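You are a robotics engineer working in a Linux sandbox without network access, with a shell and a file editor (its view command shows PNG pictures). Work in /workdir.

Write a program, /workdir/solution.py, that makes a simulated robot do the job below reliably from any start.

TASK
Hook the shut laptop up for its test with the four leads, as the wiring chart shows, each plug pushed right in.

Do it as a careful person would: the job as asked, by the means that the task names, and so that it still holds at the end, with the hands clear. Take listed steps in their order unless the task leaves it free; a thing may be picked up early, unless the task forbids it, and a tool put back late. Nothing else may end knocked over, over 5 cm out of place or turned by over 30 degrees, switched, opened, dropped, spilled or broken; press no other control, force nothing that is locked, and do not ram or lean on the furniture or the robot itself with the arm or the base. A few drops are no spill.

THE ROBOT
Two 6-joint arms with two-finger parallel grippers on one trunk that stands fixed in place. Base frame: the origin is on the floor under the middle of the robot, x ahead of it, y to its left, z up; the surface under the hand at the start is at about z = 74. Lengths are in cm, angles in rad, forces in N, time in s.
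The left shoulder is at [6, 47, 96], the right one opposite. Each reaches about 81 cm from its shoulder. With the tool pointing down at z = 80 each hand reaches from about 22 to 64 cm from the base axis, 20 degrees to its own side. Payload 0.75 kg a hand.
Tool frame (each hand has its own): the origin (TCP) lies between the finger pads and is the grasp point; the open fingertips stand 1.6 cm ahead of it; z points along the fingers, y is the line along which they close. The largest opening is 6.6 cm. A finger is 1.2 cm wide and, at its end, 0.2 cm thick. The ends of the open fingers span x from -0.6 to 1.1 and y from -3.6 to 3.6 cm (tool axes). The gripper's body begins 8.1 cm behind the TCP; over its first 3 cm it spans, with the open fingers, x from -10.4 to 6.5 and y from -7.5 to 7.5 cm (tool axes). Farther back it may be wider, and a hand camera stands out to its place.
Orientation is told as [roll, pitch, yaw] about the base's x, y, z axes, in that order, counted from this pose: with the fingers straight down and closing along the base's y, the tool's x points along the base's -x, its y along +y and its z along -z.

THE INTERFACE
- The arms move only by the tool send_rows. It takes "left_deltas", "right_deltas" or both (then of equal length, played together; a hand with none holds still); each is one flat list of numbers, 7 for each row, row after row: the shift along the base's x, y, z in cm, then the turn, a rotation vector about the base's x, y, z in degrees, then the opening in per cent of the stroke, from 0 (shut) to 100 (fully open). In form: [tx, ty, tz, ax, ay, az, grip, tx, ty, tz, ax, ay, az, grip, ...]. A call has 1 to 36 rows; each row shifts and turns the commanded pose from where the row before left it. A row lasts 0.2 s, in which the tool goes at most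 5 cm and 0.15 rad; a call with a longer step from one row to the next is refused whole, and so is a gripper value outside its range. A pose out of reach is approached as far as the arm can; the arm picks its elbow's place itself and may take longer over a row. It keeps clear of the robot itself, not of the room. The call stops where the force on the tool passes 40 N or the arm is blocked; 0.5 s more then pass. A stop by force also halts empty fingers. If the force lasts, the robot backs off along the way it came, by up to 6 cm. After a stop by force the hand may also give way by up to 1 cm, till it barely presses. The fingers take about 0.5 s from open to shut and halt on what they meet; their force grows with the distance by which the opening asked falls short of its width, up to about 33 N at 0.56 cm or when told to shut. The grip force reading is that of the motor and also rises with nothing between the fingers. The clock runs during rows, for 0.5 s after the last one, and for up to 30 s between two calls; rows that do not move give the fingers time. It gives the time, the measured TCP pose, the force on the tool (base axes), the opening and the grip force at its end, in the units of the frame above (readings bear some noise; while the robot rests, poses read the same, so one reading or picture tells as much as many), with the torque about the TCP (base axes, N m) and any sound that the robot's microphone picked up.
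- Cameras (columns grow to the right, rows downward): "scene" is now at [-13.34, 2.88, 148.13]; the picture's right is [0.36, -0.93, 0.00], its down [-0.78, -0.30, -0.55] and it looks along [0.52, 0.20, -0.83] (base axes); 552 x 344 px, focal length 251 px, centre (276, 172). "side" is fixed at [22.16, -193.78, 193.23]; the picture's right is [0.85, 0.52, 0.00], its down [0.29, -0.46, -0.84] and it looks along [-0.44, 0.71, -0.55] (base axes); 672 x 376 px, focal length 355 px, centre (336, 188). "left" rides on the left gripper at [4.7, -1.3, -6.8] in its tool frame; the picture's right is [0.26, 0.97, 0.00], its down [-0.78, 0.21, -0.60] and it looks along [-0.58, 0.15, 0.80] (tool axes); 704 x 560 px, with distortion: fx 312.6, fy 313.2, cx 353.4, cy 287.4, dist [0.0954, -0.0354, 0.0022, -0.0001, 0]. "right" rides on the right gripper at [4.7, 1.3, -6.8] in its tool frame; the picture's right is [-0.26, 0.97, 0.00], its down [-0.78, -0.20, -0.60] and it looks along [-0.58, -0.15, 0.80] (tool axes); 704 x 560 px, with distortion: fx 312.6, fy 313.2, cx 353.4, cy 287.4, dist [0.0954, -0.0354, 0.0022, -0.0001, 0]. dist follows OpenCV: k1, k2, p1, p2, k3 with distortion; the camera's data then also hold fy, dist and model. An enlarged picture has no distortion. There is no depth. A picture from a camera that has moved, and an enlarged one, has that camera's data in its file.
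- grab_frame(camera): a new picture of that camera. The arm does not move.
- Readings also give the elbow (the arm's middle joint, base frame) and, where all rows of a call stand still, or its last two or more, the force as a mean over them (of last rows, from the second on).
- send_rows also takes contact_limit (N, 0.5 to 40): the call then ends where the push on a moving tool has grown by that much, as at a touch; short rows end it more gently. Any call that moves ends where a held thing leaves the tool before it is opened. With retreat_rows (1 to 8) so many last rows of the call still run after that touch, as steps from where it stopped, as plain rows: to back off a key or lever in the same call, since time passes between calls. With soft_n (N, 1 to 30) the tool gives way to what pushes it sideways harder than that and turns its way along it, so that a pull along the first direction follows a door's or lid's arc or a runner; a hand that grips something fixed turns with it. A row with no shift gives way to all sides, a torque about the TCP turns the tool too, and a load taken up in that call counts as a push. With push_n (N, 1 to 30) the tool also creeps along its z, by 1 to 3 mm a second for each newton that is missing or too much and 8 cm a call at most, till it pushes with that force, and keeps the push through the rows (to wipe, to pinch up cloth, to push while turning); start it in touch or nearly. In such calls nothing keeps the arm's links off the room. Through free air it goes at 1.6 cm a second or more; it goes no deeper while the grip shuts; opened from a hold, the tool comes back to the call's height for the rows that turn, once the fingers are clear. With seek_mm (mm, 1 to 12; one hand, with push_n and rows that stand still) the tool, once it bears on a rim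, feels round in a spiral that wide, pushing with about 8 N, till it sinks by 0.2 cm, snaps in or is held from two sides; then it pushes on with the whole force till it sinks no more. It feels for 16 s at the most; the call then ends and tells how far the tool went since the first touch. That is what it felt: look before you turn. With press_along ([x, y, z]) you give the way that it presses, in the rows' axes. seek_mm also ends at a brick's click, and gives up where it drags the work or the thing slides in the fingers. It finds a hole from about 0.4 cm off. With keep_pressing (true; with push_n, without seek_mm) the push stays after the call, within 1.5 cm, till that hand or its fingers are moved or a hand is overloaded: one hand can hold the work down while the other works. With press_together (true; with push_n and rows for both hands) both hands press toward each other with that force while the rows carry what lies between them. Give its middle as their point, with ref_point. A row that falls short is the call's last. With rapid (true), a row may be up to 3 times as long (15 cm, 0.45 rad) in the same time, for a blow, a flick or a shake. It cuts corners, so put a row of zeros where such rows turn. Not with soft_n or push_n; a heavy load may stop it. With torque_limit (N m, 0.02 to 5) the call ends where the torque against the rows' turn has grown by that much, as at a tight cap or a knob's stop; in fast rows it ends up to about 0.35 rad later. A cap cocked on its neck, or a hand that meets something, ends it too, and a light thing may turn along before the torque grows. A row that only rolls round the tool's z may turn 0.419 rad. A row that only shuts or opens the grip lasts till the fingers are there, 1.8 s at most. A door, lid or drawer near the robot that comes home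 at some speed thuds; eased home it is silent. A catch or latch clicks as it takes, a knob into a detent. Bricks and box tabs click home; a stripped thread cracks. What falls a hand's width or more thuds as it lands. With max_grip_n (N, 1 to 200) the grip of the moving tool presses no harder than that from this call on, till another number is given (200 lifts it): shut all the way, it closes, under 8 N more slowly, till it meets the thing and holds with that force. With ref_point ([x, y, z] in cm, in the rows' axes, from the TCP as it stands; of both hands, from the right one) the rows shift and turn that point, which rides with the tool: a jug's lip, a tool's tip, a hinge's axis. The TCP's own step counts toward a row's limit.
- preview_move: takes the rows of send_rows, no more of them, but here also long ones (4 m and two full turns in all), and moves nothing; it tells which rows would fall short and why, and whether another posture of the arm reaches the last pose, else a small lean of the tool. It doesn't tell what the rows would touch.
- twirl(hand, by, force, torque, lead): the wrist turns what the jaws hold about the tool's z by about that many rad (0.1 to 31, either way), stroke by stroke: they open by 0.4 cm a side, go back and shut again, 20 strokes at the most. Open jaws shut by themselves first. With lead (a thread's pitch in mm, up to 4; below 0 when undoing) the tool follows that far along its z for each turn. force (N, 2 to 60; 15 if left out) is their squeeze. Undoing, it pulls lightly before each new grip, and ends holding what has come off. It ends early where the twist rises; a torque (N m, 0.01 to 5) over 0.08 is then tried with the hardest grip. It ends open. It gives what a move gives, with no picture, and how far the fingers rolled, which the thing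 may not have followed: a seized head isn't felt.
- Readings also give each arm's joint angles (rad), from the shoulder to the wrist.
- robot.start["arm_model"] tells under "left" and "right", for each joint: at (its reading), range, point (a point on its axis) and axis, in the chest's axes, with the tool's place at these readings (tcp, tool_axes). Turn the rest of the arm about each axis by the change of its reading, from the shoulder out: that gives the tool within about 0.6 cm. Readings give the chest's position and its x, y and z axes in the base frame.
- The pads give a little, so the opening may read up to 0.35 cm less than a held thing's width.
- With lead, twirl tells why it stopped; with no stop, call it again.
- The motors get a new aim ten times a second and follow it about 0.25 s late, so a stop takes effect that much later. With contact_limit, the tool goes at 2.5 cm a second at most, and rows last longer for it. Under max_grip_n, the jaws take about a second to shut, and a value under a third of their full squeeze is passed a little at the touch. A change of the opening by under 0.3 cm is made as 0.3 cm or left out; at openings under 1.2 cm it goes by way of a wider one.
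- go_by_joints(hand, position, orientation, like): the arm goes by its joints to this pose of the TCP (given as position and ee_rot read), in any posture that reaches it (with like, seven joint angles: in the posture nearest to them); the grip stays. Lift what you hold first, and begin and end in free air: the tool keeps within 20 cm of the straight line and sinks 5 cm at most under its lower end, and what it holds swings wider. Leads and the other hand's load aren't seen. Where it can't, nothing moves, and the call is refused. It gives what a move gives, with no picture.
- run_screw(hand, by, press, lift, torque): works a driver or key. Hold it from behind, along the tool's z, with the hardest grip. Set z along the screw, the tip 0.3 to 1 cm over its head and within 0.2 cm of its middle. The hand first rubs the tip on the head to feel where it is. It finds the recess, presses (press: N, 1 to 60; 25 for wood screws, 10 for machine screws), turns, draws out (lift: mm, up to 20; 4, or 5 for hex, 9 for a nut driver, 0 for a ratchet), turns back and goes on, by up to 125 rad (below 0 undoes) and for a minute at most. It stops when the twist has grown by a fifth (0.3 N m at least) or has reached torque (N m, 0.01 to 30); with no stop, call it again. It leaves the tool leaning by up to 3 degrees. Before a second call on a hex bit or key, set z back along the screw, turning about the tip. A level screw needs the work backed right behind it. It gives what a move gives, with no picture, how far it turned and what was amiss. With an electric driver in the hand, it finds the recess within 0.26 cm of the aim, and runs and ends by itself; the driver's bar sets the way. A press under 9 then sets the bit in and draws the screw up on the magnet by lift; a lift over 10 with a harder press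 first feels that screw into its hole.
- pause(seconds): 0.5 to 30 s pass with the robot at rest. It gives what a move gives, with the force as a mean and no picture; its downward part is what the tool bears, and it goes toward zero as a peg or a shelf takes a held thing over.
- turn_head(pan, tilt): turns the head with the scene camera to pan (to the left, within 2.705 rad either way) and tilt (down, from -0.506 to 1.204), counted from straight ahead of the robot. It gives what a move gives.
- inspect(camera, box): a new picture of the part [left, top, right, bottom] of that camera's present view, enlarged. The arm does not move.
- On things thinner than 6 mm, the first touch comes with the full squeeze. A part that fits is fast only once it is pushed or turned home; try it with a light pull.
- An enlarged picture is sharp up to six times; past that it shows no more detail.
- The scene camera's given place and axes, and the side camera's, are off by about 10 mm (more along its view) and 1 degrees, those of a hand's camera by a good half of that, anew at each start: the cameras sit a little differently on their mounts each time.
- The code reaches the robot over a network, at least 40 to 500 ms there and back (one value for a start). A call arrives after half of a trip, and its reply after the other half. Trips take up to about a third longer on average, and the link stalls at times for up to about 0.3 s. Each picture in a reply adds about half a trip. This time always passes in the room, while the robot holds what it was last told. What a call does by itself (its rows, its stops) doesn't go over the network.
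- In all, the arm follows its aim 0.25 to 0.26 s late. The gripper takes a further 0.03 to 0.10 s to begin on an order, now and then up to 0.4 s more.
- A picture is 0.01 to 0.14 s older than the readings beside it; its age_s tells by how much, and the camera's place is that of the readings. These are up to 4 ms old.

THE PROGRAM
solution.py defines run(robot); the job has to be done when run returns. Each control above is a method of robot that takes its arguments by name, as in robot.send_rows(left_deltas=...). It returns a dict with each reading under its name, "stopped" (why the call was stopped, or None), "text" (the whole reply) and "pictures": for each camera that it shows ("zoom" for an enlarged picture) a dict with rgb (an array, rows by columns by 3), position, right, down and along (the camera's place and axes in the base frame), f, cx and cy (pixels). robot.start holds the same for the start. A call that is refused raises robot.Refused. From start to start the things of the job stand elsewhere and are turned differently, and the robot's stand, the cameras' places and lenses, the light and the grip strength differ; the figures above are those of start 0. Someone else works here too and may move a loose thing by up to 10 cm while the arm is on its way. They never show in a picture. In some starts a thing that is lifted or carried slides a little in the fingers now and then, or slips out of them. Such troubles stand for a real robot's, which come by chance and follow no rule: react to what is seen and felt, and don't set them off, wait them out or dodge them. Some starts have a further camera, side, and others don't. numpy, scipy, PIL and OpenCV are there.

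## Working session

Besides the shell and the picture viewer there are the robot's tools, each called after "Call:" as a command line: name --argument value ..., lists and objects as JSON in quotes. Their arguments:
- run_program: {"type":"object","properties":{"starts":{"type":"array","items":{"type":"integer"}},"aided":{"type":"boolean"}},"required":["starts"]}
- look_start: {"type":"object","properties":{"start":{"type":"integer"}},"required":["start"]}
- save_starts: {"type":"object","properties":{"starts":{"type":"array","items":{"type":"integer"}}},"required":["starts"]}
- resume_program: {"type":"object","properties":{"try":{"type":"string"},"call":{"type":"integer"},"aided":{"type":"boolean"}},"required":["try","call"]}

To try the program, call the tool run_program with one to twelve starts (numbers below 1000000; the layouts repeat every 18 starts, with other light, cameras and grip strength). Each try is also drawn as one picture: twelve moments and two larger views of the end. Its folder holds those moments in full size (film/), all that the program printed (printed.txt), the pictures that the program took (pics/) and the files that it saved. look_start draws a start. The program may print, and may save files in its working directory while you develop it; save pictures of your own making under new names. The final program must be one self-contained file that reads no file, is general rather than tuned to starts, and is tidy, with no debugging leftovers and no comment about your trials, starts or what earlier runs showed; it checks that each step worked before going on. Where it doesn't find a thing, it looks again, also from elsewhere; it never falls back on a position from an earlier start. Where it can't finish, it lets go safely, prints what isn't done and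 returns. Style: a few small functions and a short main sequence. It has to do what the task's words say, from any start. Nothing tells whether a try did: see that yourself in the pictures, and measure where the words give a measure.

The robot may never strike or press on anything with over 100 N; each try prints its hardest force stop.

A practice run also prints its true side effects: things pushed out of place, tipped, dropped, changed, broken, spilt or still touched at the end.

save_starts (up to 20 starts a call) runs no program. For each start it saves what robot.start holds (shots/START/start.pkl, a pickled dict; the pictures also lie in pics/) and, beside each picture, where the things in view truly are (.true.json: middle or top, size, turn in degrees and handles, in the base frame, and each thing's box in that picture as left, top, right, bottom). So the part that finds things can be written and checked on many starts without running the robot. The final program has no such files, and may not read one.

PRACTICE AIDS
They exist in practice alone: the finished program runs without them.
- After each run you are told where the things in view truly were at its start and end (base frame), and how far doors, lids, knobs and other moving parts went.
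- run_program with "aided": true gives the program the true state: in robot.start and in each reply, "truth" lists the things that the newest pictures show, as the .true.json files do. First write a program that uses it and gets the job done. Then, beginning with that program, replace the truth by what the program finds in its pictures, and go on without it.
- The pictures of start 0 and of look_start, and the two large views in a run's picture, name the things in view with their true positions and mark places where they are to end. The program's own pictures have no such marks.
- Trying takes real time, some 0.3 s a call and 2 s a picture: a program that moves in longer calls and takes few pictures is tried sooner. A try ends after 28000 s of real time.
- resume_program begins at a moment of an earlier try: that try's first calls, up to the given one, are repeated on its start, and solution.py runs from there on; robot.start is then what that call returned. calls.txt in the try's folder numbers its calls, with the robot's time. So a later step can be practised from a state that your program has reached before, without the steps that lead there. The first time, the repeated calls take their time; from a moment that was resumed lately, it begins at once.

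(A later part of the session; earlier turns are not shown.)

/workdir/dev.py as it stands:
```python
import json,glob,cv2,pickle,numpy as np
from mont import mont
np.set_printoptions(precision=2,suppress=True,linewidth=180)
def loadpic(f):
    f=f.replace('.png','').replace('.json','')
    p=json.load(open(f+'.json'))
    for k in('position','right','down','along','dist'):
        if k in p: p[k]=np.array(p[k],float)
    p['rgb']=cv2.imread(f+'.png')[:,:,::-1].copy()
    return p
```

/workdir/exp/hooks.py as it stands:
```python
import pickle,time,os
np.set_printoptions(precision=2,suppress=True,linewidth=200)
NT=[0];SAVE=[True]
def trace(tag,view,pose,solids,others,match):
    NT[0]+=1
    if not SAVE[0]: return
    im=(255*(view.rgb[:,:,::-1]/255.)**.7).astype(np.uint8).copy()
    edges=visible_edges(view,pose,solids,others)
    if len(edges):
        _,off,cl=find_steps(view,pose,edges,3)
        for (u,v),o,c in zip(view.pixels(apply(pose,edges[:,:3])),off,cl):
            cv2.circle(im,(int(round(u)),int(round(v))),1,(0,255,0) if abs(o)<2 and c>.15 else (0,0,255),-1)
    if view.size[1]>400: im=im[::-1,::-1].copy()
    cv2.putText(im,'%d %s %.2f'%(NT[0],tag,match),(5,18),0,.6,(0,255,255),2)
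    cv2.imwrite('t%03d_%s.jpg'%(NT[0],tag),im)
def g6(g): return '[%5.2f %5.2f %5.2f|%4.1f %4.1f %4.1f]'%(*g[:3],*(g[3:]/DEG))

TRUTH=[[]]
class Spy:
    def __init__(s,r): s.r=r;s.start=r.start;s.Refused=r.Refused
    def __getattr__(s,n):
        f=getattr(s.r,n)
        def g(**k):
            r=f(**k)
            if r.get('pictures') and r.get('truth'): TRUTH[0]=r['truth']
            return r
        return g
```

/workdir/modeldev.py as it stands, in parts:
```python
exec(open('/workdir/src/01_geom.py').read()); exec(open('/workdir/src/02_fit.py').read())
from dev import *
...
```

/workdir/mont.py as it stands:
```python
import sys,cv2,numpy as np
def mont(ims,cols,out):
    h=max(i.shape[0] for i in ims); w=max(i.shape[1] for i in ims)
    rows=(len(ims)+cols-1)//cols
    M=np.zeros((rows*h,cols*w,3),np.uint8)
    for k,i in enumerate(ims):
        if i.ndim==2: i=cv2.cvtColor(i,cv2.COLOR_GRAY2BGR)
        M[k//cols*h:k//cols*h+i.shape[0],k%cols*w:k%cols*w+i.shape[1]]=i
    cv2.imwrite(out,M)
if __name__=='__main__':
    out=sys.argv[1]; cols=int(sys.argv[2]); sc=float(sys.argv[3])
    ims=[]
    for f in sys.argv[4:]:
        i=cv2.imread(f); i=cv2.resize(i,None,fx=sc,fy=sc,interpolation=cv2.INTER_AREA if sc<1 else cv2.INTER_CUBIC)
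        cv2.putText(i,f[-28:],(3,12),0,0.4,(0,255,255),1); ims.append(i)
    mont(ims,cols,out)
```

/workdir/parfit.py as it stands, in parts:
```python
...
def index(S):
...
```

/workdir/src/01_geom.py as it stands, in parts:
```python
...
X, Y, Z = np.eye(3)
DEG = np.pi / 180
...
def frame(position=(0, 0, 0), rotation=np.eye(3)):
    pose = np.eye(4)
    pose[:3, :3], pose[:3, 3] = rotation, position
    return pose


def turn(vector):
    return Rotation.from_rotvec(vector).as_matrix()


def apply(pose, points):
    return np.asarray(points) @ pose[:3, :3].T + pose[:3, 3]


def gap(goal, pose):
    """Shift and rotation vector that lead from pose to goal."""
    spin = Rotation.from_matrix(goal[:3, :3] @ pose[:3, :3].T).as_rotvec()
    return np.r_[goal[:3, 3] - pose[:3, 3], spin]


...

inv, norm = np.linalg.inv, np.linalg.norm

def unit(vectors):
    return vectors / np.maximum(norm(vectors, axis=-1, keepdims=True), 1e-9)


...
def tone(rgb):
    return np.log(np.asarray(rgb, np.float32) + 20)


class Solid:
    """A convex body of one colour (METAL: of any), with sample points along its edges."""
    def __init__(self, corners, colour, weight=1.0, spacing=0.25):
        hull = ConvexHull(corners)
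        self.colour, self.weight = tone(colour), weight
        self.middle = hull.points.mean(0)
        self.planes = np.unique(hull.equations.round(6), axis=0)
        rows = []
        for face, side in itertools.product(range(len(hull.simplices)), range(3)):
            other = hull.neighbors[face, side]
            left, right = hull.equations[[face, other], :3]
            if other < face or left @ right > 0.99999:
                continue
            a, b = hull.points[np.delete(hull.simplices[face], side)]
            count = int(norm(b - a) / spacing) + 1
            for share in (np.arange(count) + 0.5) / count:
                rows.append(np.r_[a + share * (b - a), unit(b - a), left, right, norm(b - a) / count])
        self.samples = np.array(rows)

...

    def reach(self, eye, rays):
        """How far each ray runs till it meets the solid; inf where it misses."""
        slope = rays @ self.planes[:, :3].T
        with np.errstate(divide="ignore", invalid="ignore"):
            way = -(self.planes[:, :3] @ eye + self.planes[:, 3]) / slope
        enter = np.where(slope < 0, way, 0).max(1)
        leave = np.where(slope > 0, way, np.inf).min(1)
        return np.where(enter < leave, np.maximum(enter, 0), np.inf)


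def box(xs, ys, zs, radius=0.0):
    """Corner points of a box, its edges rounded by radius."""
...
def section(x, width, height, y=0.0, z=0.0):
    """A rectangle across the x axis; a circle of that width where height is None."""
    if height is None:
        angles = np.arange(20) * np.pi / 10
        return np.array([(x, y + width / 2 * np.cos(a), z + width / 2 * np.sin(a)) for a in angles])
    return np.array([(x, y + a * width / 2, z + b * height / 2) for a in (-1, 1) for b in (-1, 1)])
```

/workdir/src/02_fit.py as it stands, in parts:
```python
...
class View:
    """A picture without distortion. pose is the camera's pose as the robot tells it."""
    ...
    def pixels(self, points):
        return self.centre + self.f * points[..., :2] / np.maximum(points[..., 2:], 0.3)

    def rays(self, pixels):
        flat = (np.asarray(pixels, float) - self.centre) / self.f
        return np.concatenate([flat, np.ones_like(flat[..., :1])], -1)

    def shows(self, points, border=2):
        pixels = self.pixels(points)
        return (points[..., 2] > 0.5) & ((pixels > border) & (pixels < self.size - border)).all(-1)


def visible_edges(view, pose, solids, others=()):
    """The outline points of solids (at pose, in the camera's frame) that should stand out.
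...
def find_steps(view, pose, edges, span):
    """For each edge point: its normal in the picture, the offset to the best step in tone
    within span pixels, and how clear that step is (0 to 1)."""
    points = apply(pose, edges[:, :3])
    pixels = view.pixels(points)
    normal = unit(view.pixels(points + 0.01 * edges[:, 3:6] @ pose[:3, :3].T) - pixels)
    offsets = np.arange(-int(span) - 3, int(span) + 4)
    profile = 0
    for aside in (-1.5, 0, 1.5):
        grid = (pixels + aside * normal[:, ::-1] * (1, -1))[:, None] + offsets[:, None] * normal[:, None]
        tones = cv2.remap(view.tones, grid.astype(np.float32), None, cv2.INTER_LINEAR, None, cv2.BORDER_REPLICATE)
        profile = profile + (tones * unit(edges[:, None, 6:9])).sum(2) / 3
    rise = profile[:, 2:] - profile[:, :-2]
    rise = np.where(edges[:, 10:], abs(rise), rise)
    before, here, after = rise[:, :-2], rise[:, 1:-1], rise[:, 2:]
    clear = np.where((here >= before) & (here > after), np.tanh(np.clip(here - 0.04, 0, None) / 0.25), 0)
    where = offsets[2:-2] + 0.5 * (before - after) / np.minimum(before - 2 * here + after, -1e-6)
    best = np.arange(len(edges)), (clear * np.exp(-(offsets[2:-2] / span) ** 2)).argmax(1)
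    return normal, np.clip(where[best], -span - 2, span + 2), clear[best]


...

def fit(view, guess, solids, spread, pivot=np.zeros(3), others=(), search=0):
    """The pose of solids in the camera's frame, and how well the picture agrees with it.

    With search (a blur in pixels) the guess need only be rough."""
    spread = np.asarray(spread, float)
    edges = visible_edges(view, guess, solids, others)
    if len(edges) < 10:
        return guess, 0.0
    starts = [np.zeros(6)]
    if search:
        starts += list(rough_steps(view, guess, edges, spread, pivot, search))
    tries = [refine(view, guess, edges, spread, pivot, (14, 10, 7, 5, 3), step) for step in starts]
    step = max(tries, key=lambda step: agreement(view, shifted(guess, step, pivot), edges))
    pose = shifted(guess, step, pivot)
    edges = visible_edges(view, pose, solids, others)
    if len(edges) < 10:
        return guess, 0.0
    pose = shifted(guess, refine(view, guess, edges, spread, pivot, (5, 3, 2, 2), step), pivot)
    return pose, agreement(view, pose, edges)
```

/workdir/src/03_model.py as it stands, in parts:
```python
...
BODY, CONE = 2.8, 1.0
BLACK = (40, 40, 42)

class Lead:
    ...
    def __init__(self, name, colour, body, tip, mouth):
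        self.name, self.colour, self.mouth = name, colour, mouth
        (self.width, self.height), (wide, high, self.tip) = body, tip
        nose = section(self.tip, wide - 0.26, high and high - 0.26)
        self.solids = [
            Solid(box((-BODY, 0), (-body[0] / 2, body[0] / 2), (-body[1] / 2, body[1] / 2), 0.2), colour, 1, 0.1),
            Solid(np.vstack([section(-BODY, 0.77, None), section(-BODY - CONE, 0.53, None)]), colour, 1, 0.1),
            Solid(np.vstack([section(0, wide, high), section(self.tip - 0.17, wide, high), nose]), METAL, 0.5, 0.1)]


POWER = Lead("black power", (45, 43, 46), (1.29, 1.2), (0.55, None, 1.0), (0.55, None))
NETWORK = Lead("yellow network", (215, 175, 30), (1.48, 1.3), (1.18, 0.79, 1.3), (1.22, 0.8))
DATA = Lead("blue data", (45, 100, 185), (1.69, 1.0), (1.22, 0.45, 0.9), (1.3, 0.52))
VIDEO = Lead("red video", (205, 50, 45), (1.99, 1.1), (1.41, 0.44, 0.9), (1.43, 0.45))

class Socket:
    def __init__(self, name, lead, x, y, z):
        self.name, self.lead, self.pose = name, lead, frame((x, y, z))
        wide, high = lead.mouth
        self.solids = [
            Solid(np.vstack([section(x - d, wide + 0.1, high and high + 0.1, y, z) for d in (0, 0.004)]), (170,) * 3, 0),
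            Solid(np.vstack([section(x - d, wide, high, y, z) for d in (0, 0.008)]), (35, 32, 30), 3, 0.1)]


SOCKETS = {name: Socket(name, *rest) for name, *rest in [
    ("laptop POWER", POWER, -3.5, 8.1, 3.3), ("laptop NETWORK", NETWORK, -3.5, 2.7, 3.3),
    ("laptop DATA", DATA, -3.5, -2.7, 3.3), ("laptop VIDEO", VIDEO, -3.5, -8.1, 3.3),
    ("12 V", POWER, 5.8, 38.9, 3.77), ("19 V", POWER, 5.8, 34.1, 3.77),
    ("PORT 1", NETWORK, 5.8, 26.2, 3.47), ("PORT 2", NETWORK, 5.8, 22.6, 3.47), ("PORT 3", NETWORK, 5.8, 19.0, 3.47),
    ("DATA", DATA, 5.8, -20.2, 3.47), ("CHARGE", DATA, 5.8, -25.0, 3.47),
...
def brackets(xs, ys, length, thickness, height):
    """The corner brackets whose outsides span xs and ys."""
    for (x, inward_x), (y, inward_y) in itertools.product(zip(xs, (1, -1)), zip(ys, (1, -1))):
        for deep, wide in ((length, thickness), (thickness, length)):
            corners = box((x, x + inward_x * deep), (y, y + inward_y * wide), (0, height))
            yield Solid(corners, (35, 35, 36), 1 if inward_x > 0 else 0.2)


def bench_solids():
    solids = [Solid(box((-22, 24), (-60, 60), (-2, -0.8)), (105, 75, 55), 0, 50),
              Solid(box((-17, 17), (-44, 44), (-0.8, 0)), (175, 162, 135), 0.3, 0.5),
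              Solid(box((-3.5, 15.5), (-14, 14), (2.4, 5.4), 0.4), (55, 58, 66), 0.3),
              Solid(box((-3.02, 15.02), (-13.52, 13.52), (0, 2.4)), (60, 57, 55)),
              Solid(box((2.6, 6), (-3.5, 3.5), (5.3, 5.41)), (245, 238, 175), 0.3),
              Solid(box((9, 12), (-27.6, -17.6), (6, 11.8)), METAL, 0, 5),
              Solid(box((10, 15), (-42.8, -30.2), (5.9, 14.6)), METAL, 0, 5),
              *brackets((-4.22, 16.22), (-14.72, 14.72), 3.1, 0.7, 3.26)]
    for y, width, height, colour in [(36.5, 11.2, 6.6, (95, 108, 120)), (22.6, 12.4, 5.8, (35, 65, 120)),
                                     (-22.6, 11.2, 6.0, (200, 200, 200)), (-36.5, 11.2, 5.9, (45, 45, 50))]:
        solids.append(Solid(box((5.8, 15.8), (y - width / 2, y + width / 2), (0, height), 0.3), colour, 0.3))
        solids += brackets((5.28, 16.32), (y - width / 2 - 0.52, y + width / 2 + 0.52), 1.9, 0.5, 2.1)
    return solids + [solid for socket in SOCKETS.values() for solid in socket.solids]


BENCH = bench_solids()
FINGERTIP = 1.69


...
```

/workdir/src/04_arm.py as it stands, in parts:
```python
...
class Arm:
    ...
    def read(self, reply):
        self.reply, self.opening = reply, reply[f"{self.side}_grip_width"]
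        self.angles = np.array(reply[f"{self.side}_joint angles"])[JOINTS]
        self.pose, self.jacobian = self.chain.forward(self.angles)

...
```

View /workdir/v/a.png

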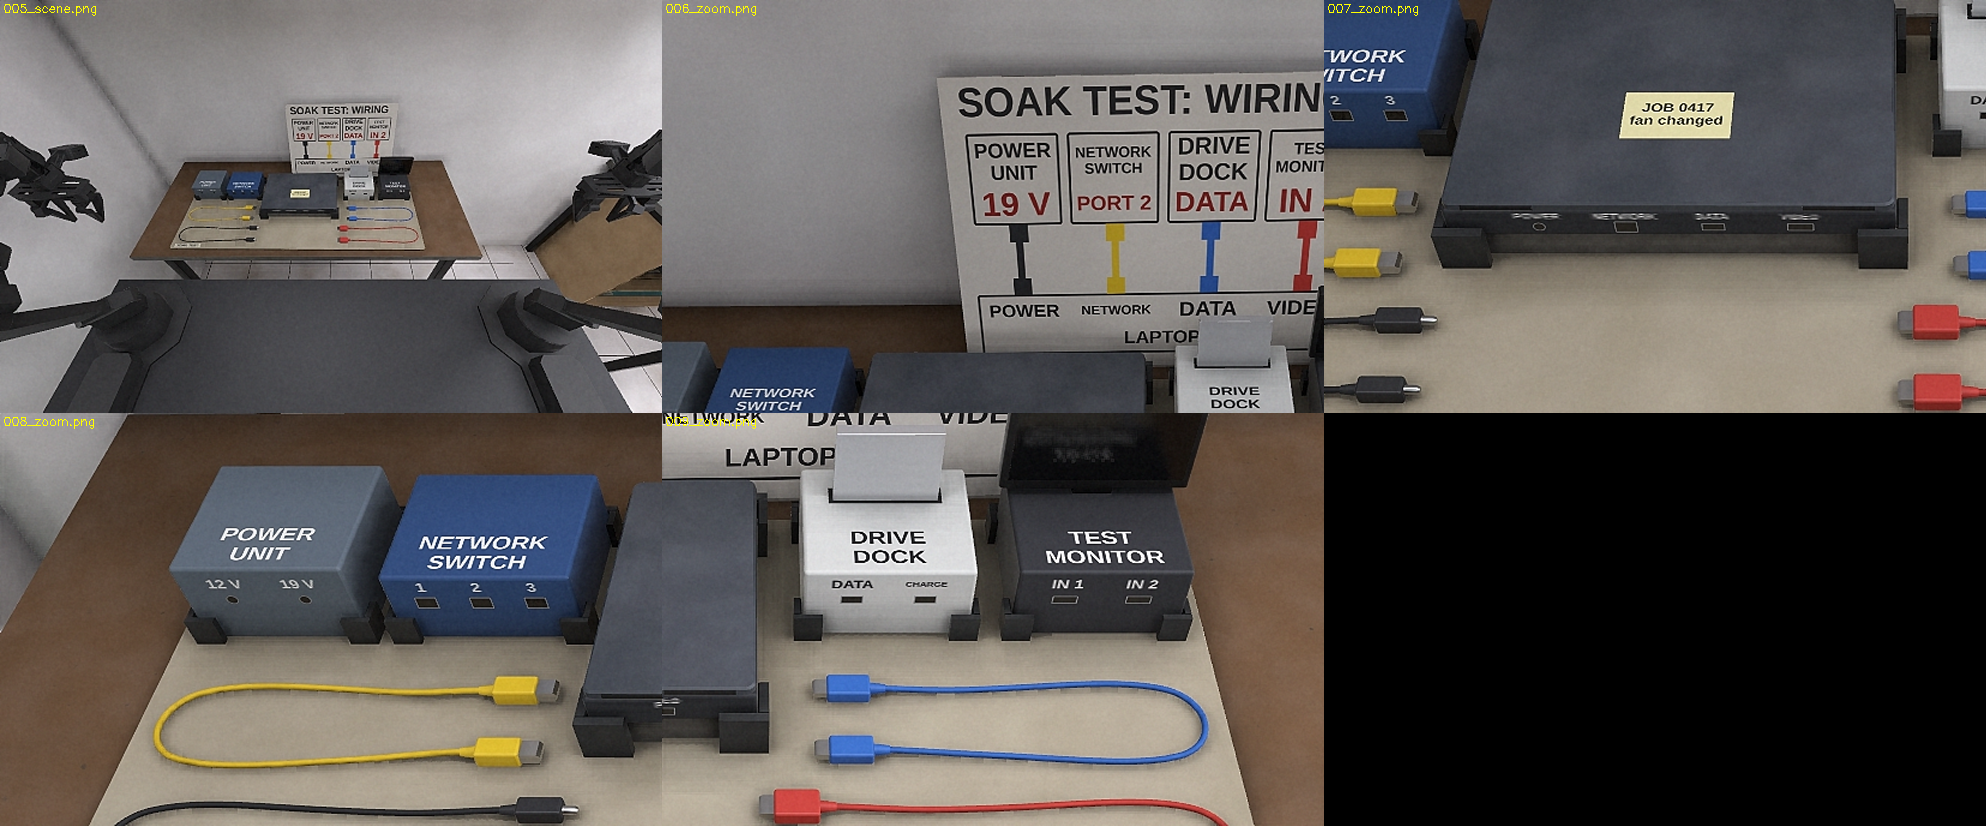

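```bash
cd /workdir && python3 - <<'EOF'
s=open('src/01_geom.py').read()
s=s.replace("        self.middle = hull.points.mean(0)\n","        self.corners, self.middle = hull.points, hull.points.mean(0)\n")
s=s.replace('''inv, norm = np''','''def raised(pose, height):
    return frame(Z * height) @ pose


def heading(pose):
    return np.arctan2(pose[1, 0], pose[0, 0])


def level(position, direction=0.0):
    return frame(position, turn(Z * direction))


inv, norm = np''')
open('src/01_geom.py','w').write(s)
s=open('src/03_model.py').read()
s=s.replace("BLACK = (40, 40, 42)","BLACK, BEIGE, WOOD = (40, 40, 42), (175, 162, 135), (105, 75, 55)")
s=s.replace("(105, 75, 55), 0, 50)","WOOD, 0, 50)").replace("(175, 162, 135), 0.3, 0.5)","BEIGE, 0.3, 0.5)")
s=s.replace('''METAL, 0.5, 0.1)]
''','''METAL, 0.5, 0.1),
            Solid(np.vstack([section(-BODY - CONE - d, 0.42, None) for d in (0, 0.5)]), colour, 0, 9)]
''')
s=s.replace('''

class Socket:''','''LEADS = [POWER, NETWORK, DATA, VIDEO]


class Socket:''')
open('src/03_model.py','w').write(s)
s=open('src/02_fit.py').read()
s=s.replace('''    def rays(self, pixels):
        flat = (np.asarray(pixels, float) - self.centre) / self.f
        return np.concatenate([flat, np.ones_like(flat[..., :1])], -1)
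''','''    def tones_at(self, pixels):
        return cv2.remap(self.tones, pixels.astype(np.float32), None, cv2.INTER_LINEAR, None, cv2.BORDER_REPLICATE)
''')
s=s.replace('''        tones = cv2.remap(view.tones, grid.astype(np.float32), None, cv2.INTER_LINEAR, None, cv2.BORDER_REPLICATE)
        profile = profile + (tones * unit''','''        profile = profile + (view.tones_at(grid) * unit''')
open('src/02_fit.py','w').write(s)
EOF
cat > src/045_find.py <<'EOF'


# ---------------------------------------------------------------- finding the board and the plugs

TABLE_Z = 74.0
CELL = 0.125
MAP = np.stack(np.meshgrid(np.arange(-24, 8, CELL), np.arange(-58, 58, CELL), [0.6], indexing="ij"), -1)[:, :, 0]


def rough_board(view):
    """The board's pose in the base frame at which its pattern of colours suits the picture best."""
    points = np.array(list(itertools.product(np.arange(-19, 18, 2.5), np.arange(-47, 48, 2.5), [50.0])))
    drops = np.array([[solid.reach(point, -Z[None])[0] for point in points] for solid in BENCH[:3] + DEVICES])
    points[:, 2] -= drops.min(0)
    wanted = np.array([solid.colour for solid in BENCH[:3] + DEVICES])[drops.argmin(0)]
    places = [level((x, y, TABLE_Z + 0.8), direction * DEG)
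              for x in np.arange(28, 68, 1.5) for y in np.arange(-27, 27, 1.5) for direction in range(-12, 13, 4)]
    seen = view.tones_at(view.pixels(np.array([apply(inv(view.pose) @ place, points) for place in places])))
    seen = unit((seen - seen.mean(1, keepdims=True)).reshape(len(places), -1))
    return places[np.argmax(seen @ (wanted - wanted.mean(0)).ravel())]


def colour_map(view, board, blocks):
    """For each cell of MAP the lead whose colour it has; -1 for none, -2 where it isn't seen.

    board is the bench's pose in the camera's frame, blocks are (pose, solids) that stand on it."""
    points, eye = apply(board, MAP), inv(board)[:3, 3]
    hidden = (~view.shows(points)).astype(np.uint8)
    for pose, solids in blocks:
        for solid in solids:
            rays = apply(pose, solid.corners) - eye
            shadow = eye + rays * (eye[2] - 0.6) / np.maximum(-rays[:, 2:], 0.5)
            cells = ((shadow - MAP[0, 0])[:, 1::-1] / CELL).astype(np.int32)
            cv2.fillConvexPoly(hidden, cv2.convexHull(cells), 1)
    hidden = cv2.dilate(hidden, np.ones((3, 3))) > 0
    tones = view.tones_at(view.pixels(points))
    on_board = ~hidden & (abs(MAP[..., 0]) < 17) & (abs(MAP[..., 1]) < 44)
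    if on_board.any():
        tones += tone(BEIGE) - np.median(tones[on_board], axis=0)
    colours = tone([lead.colour for lead in LEADS] + [BEIGE, WOOD, np.multiply(BEIGE, 0.6)])
    misfit = norm((tones[:, :, None] - colours) @ (np.eye(3) - 0.2), axis=-1).argmin(-1)
    return np.where(hidden, -2, np.where(misfit < len(LEADS), misfit, -1))


def thick_spots(mask):
    """The middles of the parts of mask that are thicker than a cable."""
    depth = cv2.GaussianBlur(cv2.distanceTransform(mask.astype(np.uint8), cv2.DIST_L2, 5) * CELL, (0, 0), 2)
    for _ in range(6):
        row, column = np.unravel_index(depth.argmax(), depth.shape)
        if depth[row, column] < 0.33:
            break
        yield MAP[row, column]
        cv2.circle(depth, (int(column), int(row)), int(2 / CELL), 0, -1)


def plugs_in(view, board, lead, colours):
    """The poses of the plugs of lead that lie on the board or the table, each with its match."""
    middle, spread = -X * BODY / 2, (0.5, 0.5, 0.1, 0.03, 0.03, 0.25)
    for x, y, _ in thick_spots(colours == LEADS.index(lead)):
        floor = 0 if abs(x) < 17.5 and abs(y) < 44.5 else -0.8
        guesses = [level((x, y, floor + lead.height / 2), angle * DEG) @ frame(-middle) for angle in range(0, 360, 30)]
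        tries = [fit(view, board @ guess, lead.solids, spread, middle, [(board, BENCH[:2])], span=0.7)
                 for guess in guesses]
        pose, match = max(tries, key=lambda one: one[1])
        trace("found", view, pose, lead.solids, [(board, BENCH[:2])], match)
        if match > 0.55:
            yield inv(board) @ pose, match
EOF
python3 - <<'EOF'
s=open('/workdir/src/03_model.py').read()
a=s.index("def bench_solids");b=s.index("FINGERTIP")
s=s[:a]+'''def device_solids(y, width, height, colour):
    return [Solid(box((5.8, 15.8), (y - width / 2, y + width / 2), (0, height), 0.3), colour, 0.3),
            *brackets((5.28, 16.32), (y - width / 2 - 0.52, y + width / 2 + 0.52), 1.9, 0.5, 2.1)]


GROUND = [Solid(box((-22, 24), (-60, 60), (-2, -0.8)), WOOD, 0, 50),
          Solid(box((-17, 17), (-44, 44), (-0.8, 0)), BEIGE, 0.3, 0.5)]
LAPTOP = [Solid(box((-3.5, 15.5), (-14, 14), (2.4, 5.4), 0.4), (55, 58, 66), 0.3),
          Solid(box((-3.02, 15.02), (-13.52, 13.52), (0, 2.4)), (60, 57, 55)),
          Solid(box((2.6, 6), (-3.5, 3.5), (5.3, 5.41)), (245, 238, 175), 0.3),
          *brackets((-4.22, 16.22), (-14.72, 14.72), 3.1, 0.7, 3.26)]
DEVICES = [*device_solids(36.5, 11.2, 6.6, (95, 108, 120)), *device_solids(22.6, 12.4, 5.8, (35, 65, 120)),
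           *device_solids(-22.6, 11.2, 6.0, (200, 200, 200)), *device_solids(-36.5, 11.2, 5.9, (45, 45, 50)),
           Solid(box((11, 12.5), (-26.2, -19), (6, 11.8)), (170, 175, 185), 0, 9),
           Solid(box((11.5, 15), (-42.8, -30.2), (5.9, 14.6)), (25, 25, 25), 0, 9)]
BENCH = GROUND + LAPTOP + DEVICES + [solid for socket in SOCKETS.values() for solid in socket.solids]
'''+s[b:].replace("FINGERTIP = 1.69\n","")
open('/workdir/src/03_model.py','w').write(s)
s=open('/workdir/src/01_geom.py').read()
s=s.replace('''        """How far each ray runs till it meets the solid; inf where it misses."""
        slope = rays @ self.planes[:, :3].T
        with np.errstate(divide="ignore", invalid="ignore"):
            way = -(self.planes[:, :3] @ eye + self.planes[:, 3]) / slope
''','''        """How far each ray runs till it meets the solid; inf where it misses."""
        slope = rays @ self.planes[:, :3].T + 1e-12
        way = -self.heights(eye) / slope
''').replace('''    def reach(self''','''    def heights(self, points):
        """How far each point lies outside each face."""
        return points @ self.planes[:, :3].T + self.planes[:, 3]

    def reach(self''')
open('/workdir/src/01_geom.py','w').write(s)
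s=open('/workdir/src/045_find.py').read()
s=s.replace("[[solid.reach(point, -Z[None])[0] for point in points] for solid in BENCH[:3] + DEVICES]","[solid.reach(points, -Z[None]) for solid in BENCH]").replace("for solid in BENCH[:3] + DEVICES","for solid in BENCH").replace("BENCH[:2]","GROUND")
open('/workdir/src/045_find.py','w').write(s)
s=open('/workdir/src/02_fit.py').read()
s=s.replace("others=(), search=0):","others=(), search=0, span=1.0):").replace("(14, 10, 7, 5, 3), step)","np.maximum(span * np.array([14, 10, 7, 5, 3]), 3), step)")
open('/workdir/src/02_fit.py','w').write(s)
EOF
cat > devlib.py <<'EOF'
import glob
for f in sorted(glob.glob('/workdir/src/*.py')): exec(open(f).read())
exec(open('/workdir/exp/hooks.py').read());SAVE[0]=False
from dev import *
def draw(view,pose,solids,others=(),im=None):
    if im is None: im=(255*(view.rgb[:,:,::-1]/255.)**.7).astype(np.uint8).copy()
    edges=visible_edges(view,pose,solids,others)
    if len(edges):
        _,off,cl=find_steps(view,pose,edges,3)
        for (u,v),o,c in zip(view.pixels(apply(pose,edges[:,:3])),off,cl):
            im[int(round(v)),int(round(u))]=(0,255,0) if abs(o)<2 and c>.15 else (0,0,255)
    return im
EOF
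cat > t11.py <<'EOF'
from devlib import *
ims=[]
for st in (0,1,2,3,4,5,6,8,9,10,11,12):
    d=f'runs/004_start{st}/pics/';v=View(loadpic(d+'005_scene'));t=time.time()
    c=[t for t in json.load(open(f'shots/{st}/pics/000_scene.true.json'))['things'] if t['name']=='shut laptop'][0]['centre']
    B=rough_board(v);t1=time.time()
    p,m=fit(v,inv(v.pose)@B,BENCH,[2,2,2,.015,.015,.04],search=2,span=.5);B2=v.pose@p
    print(st,B[:3,3]-(c[0]-6,c[1],74.8),g6(gap(B2,frame((c[0]-6,c[1],74.8)))),'%.2f %.1f %.1f'%(m,t1-t,time.time()-t1))
    for z,leads in(('008',(NETWORK,)),('009',(DATA,VIDEO)),('007',(POWER,))):
        w=View(loadpic(d+z+'_zoom'));p,m=fit(w,inv(w.pose)@B2,BENCH,[.5,.5,.5,.01,.01,.01],search=4)
        cm=colour_map(w,p,[(np.eye(4),LAPTOP+DEVICES)]);im=draw(w,p,BENCH)
        for lead in leads:
            t=time.time();F=list(plugs_in(w,p,lead,cm))
            print('    %.2f'%m,lead.name,[(apply(q,(lead.tip/2-1.9,0,0)).round(1).tolist(),round(heading(q)/DEG),round(k,2)) for q,k in F],'%.1f'%(time.time()-t))
        if st in(3,10): ims+=[im,np.array([(40,40,40),(0,220,220),(255,0,0),(0,0,255),(90,60,90),(200,200,200)],np.uint8)[cm][::-1,::-1][:,:: 1][:,slice(*{'008':(0,552),'009':(376,928),'007':(188,740)}[z])]]
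mont(ims,4,'v/a.png')
EOF
python3 t11.py
```

```text
0 [-0.8  0.5  0. ] [-0.56  0.49 -0.42| 0.6  1.4  0.3] 0.82 0.5 0.9
    0.90 yellow network [([0.7, 19.8, 0.6], -89, 0.93), ([-4.3, 19.8, 0.6], -90, 0.94)] 0.3
    0.97 blue data [([0.7, -19.9, 0.5], 90, 0.92), ([-4.3, -19.9, 0.5], 90, 0.95)] 0.3
    0.97 red video [] 0.0
    0.87 black power [] 0.0
1 [ 1.7 -2.3  0. ] [-0.29 -1.60  1.59|-1.6  0.8  0.7] 0.75 0.8 1.5
    0.94 yellow network [([0.7, 19.8, 0.6], -90, 0.86), ([-4.3, 19.8, 0.6], -90, 0.92)] 0.6
    0.94 blue data [([-4.3, -19.9, 0.5], 90, 0.98), ([0.7, -19.9, 0.5], 89, 0.99)] 0.3
    0.94 red video [([-8.7, -16.4, 0.5], 89, 0.92)] 0.1
    0.89 black power [([-8.7, 16.4, 0.6], -90, 0.97)] 0.2
2 [ 0.6 -0.4  0. ] [ 0.63 -1.44  1.17|-0.4  0.2 -0.4] 0.76 0.5 0.7
    0.94 yellow network [([0.7, 19.8, 0.6], -89, 0.81), ([-4.3, 19.8, 0.6], -91, 0.87)] 0.2
    0.96 blue data [([0.7, -19.9, 0.5], 89, 0.96), ([-4.3, -19.9, 0.5], 89, 0.96)] 0.3
    0.96 red video [] 0.0
    0.86 black power [([-8.7, 16.4, 0.6], -89, 0.92)] 0.1
3 [-0.5 -0.7  0. ] [ 0.56 -0.86 -1.56|-0.7  1.4 -0.6] 0.79 0.4 1.0
    0.90 yellow network [([0.7, 19.8, 0.6], -87, 0.92), ([-4.3, 19.8, 0.6], -89, 0.92)] 0.3
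    0.94 blue data [([0.7, -19.9, 0.5], 90, 0.92), ([-4.3, -19.9, 0.5], 89, 0.99)] 0.3
    0.94 red video [([-8.7, -16.4, 0.5], 89, 0.96)] 0.1
    0.91 black power [([-8.7, 16.4, 0.6], -91, 0.95), ([-13.7, 16.4, 0.6], -90, 0.98)] 0.4
4 [ 0.  -2.2  0. ] [ 0.77 -1.92 -0.23|-0.6  1.3 -0.8] 0.81 0.5 1.2
    0.94 yellow network [([0.7, 19.8, 0.6], -89, 0.98), ([-4.3, 19.8, 0.6], -90, 0.9)] 0.4
    0.94 blue data [([-4.3, -19.9, 0.5], 90, 0.96), ([0.7, -19.9, 0.5], 90, 0.93)] 0.4
    0.94 red video [] 0.0
    0.89 black power [([-8.7, 16.4, 0.6], -90, 0.99)] 0.2
5 [-2.4  0.2  0. ] [-1.71 -0.52  0.37|-0.6  1.3  0.5] 0.71 0.4 0.9
    0.92 yellow network [([0.7, 19.8, 0.6], -89, 0.85), ([-4.3, 19.8, 0.6], -89, 0.87)] 0.3
    0.94 blue data [([0.7, -19.9, 0.5], 90, 0.9), ([-4.3, -19.9, 0.5], 89, 0.93)] 0.2
    0.94 red video [] 0.0
    0.88 black power [] 0.0
6 [ 1.  -0.1  0. ] [ 2.43 -0.15 -0.61|-0.1  0.1 -0.2] 0.73 0.5 0.9
    0.89 yellow network [([0.7, 19.8, 0.6], -86, 0.91), ([-4.3, 19.8, 0.6], -90, 0.88)] 0.3
    0.94 blue data [([-4.3, -19.9, 0.5], 90, 0.99), ([0.7, -19.9, 0.5], 89, 0.94)] 0.3
    0.94 red video [([-8.7, -16.4, 0.5], 91, 0.92)] 0.1
    0.88 black power [] 0.0
8 [0.5 0.4 0. ] [ 0.67 -0.64  0.40|-0.5  0.7  1.2] 0.78 0.5 0.9
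    0.92 yellow network [([0.7, 19.7, 0.6], -88, 0.93), ([-4.3, 19.8, 0.6], -89, 0.84)] 0.3
    0.93 blue data [([0.7, -19.9, 0.5], 90, 0.93), ([-4.3, -19.9, 0.5], 89, 0.98)] 0.2
    0.93 red video [([-8.7, -16.4, 0.5], 90, 0.9)] 0.1
    0.88 black power [] 0.2
9 [-2.4 -2.   0. ] [-0.59 -1.42 -1.94|-0.6  1.5 -0.2] 0.78 0.5 0.8
    0.91 yellow network [([0.7, 19.8, 0.6], -88, 0.91), ([-4.3, 19.8, 0.6], -91, 0.89)] 0.2
    0.97 blue data [([0.7, -19.9, 0.5], 89, 0.89), ([-4.3, -19.9, 0.5], 90, 0.99)] 0.4
    0.97 red video [] 0.0
    0.87 black power [] 0.0
10 [2.6 0.6 0. ] [ 2.30  0.54  0.83| 0.1  0.2  0.1] 0.79 0.5 0.9
    0.93 yellow network [([0.7, 19.8, 0.6], -91, 0.89), ([-4.4, 19.8, 0.6], -93, 0.91)] 0.3
    0.98 blue data [([-4.3, -19.9, 0.5], 90, 0.92), ([0.7, -19.9, 0.5], 90, 0.96)] 0.3
    0.98 red video [([-8.7, -16.4, 0.5], 90, 0.95)] 0.1
    0.89 black power [] 0.2
11 [-1.3 -1.   0. ] [-2.08 -1.27  1.19|-0.4  0.7 -0.2] 0.78 0.5 0.7
    0.94 yellow network [([0.7, 19.8, 0.6], -89, 0.93), ([-4.3, 19.8, 0.6], -89, 0.93)] 0.2
    0.94 blue data [([0.7, -19.9, 0.5], 90, 0.91), ([-4.3, -19.9, 0.5], 90, 0.9)] 0.2
    0.94 red video [] 0.0
    0.88 black power [([-8.7, 16.4, 0.6], -90, 0.98)] 0.3
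12 [1.9 0.5 0. ] [ 0.59  0.01  1.63| 0.2  0.5 -1.0] 0.84 0.6 1.4
    0.93 yellow network [([0.7, 19.8, 0.6], -90, 0.95), ([-4.3, 19.8, 0.6], -89, 0.92)] 0.3
    0.95 blue data [([0.7, -19.9, 0.5], 90, 0.96), ([-4.3, -19.9, 0.5], 90, 0.94)] 0.5
    0.95 red video [([-8.7, -16.4, 0.5], 90, 0.98)] 0.2
    0.90 black power [] 0.2
```

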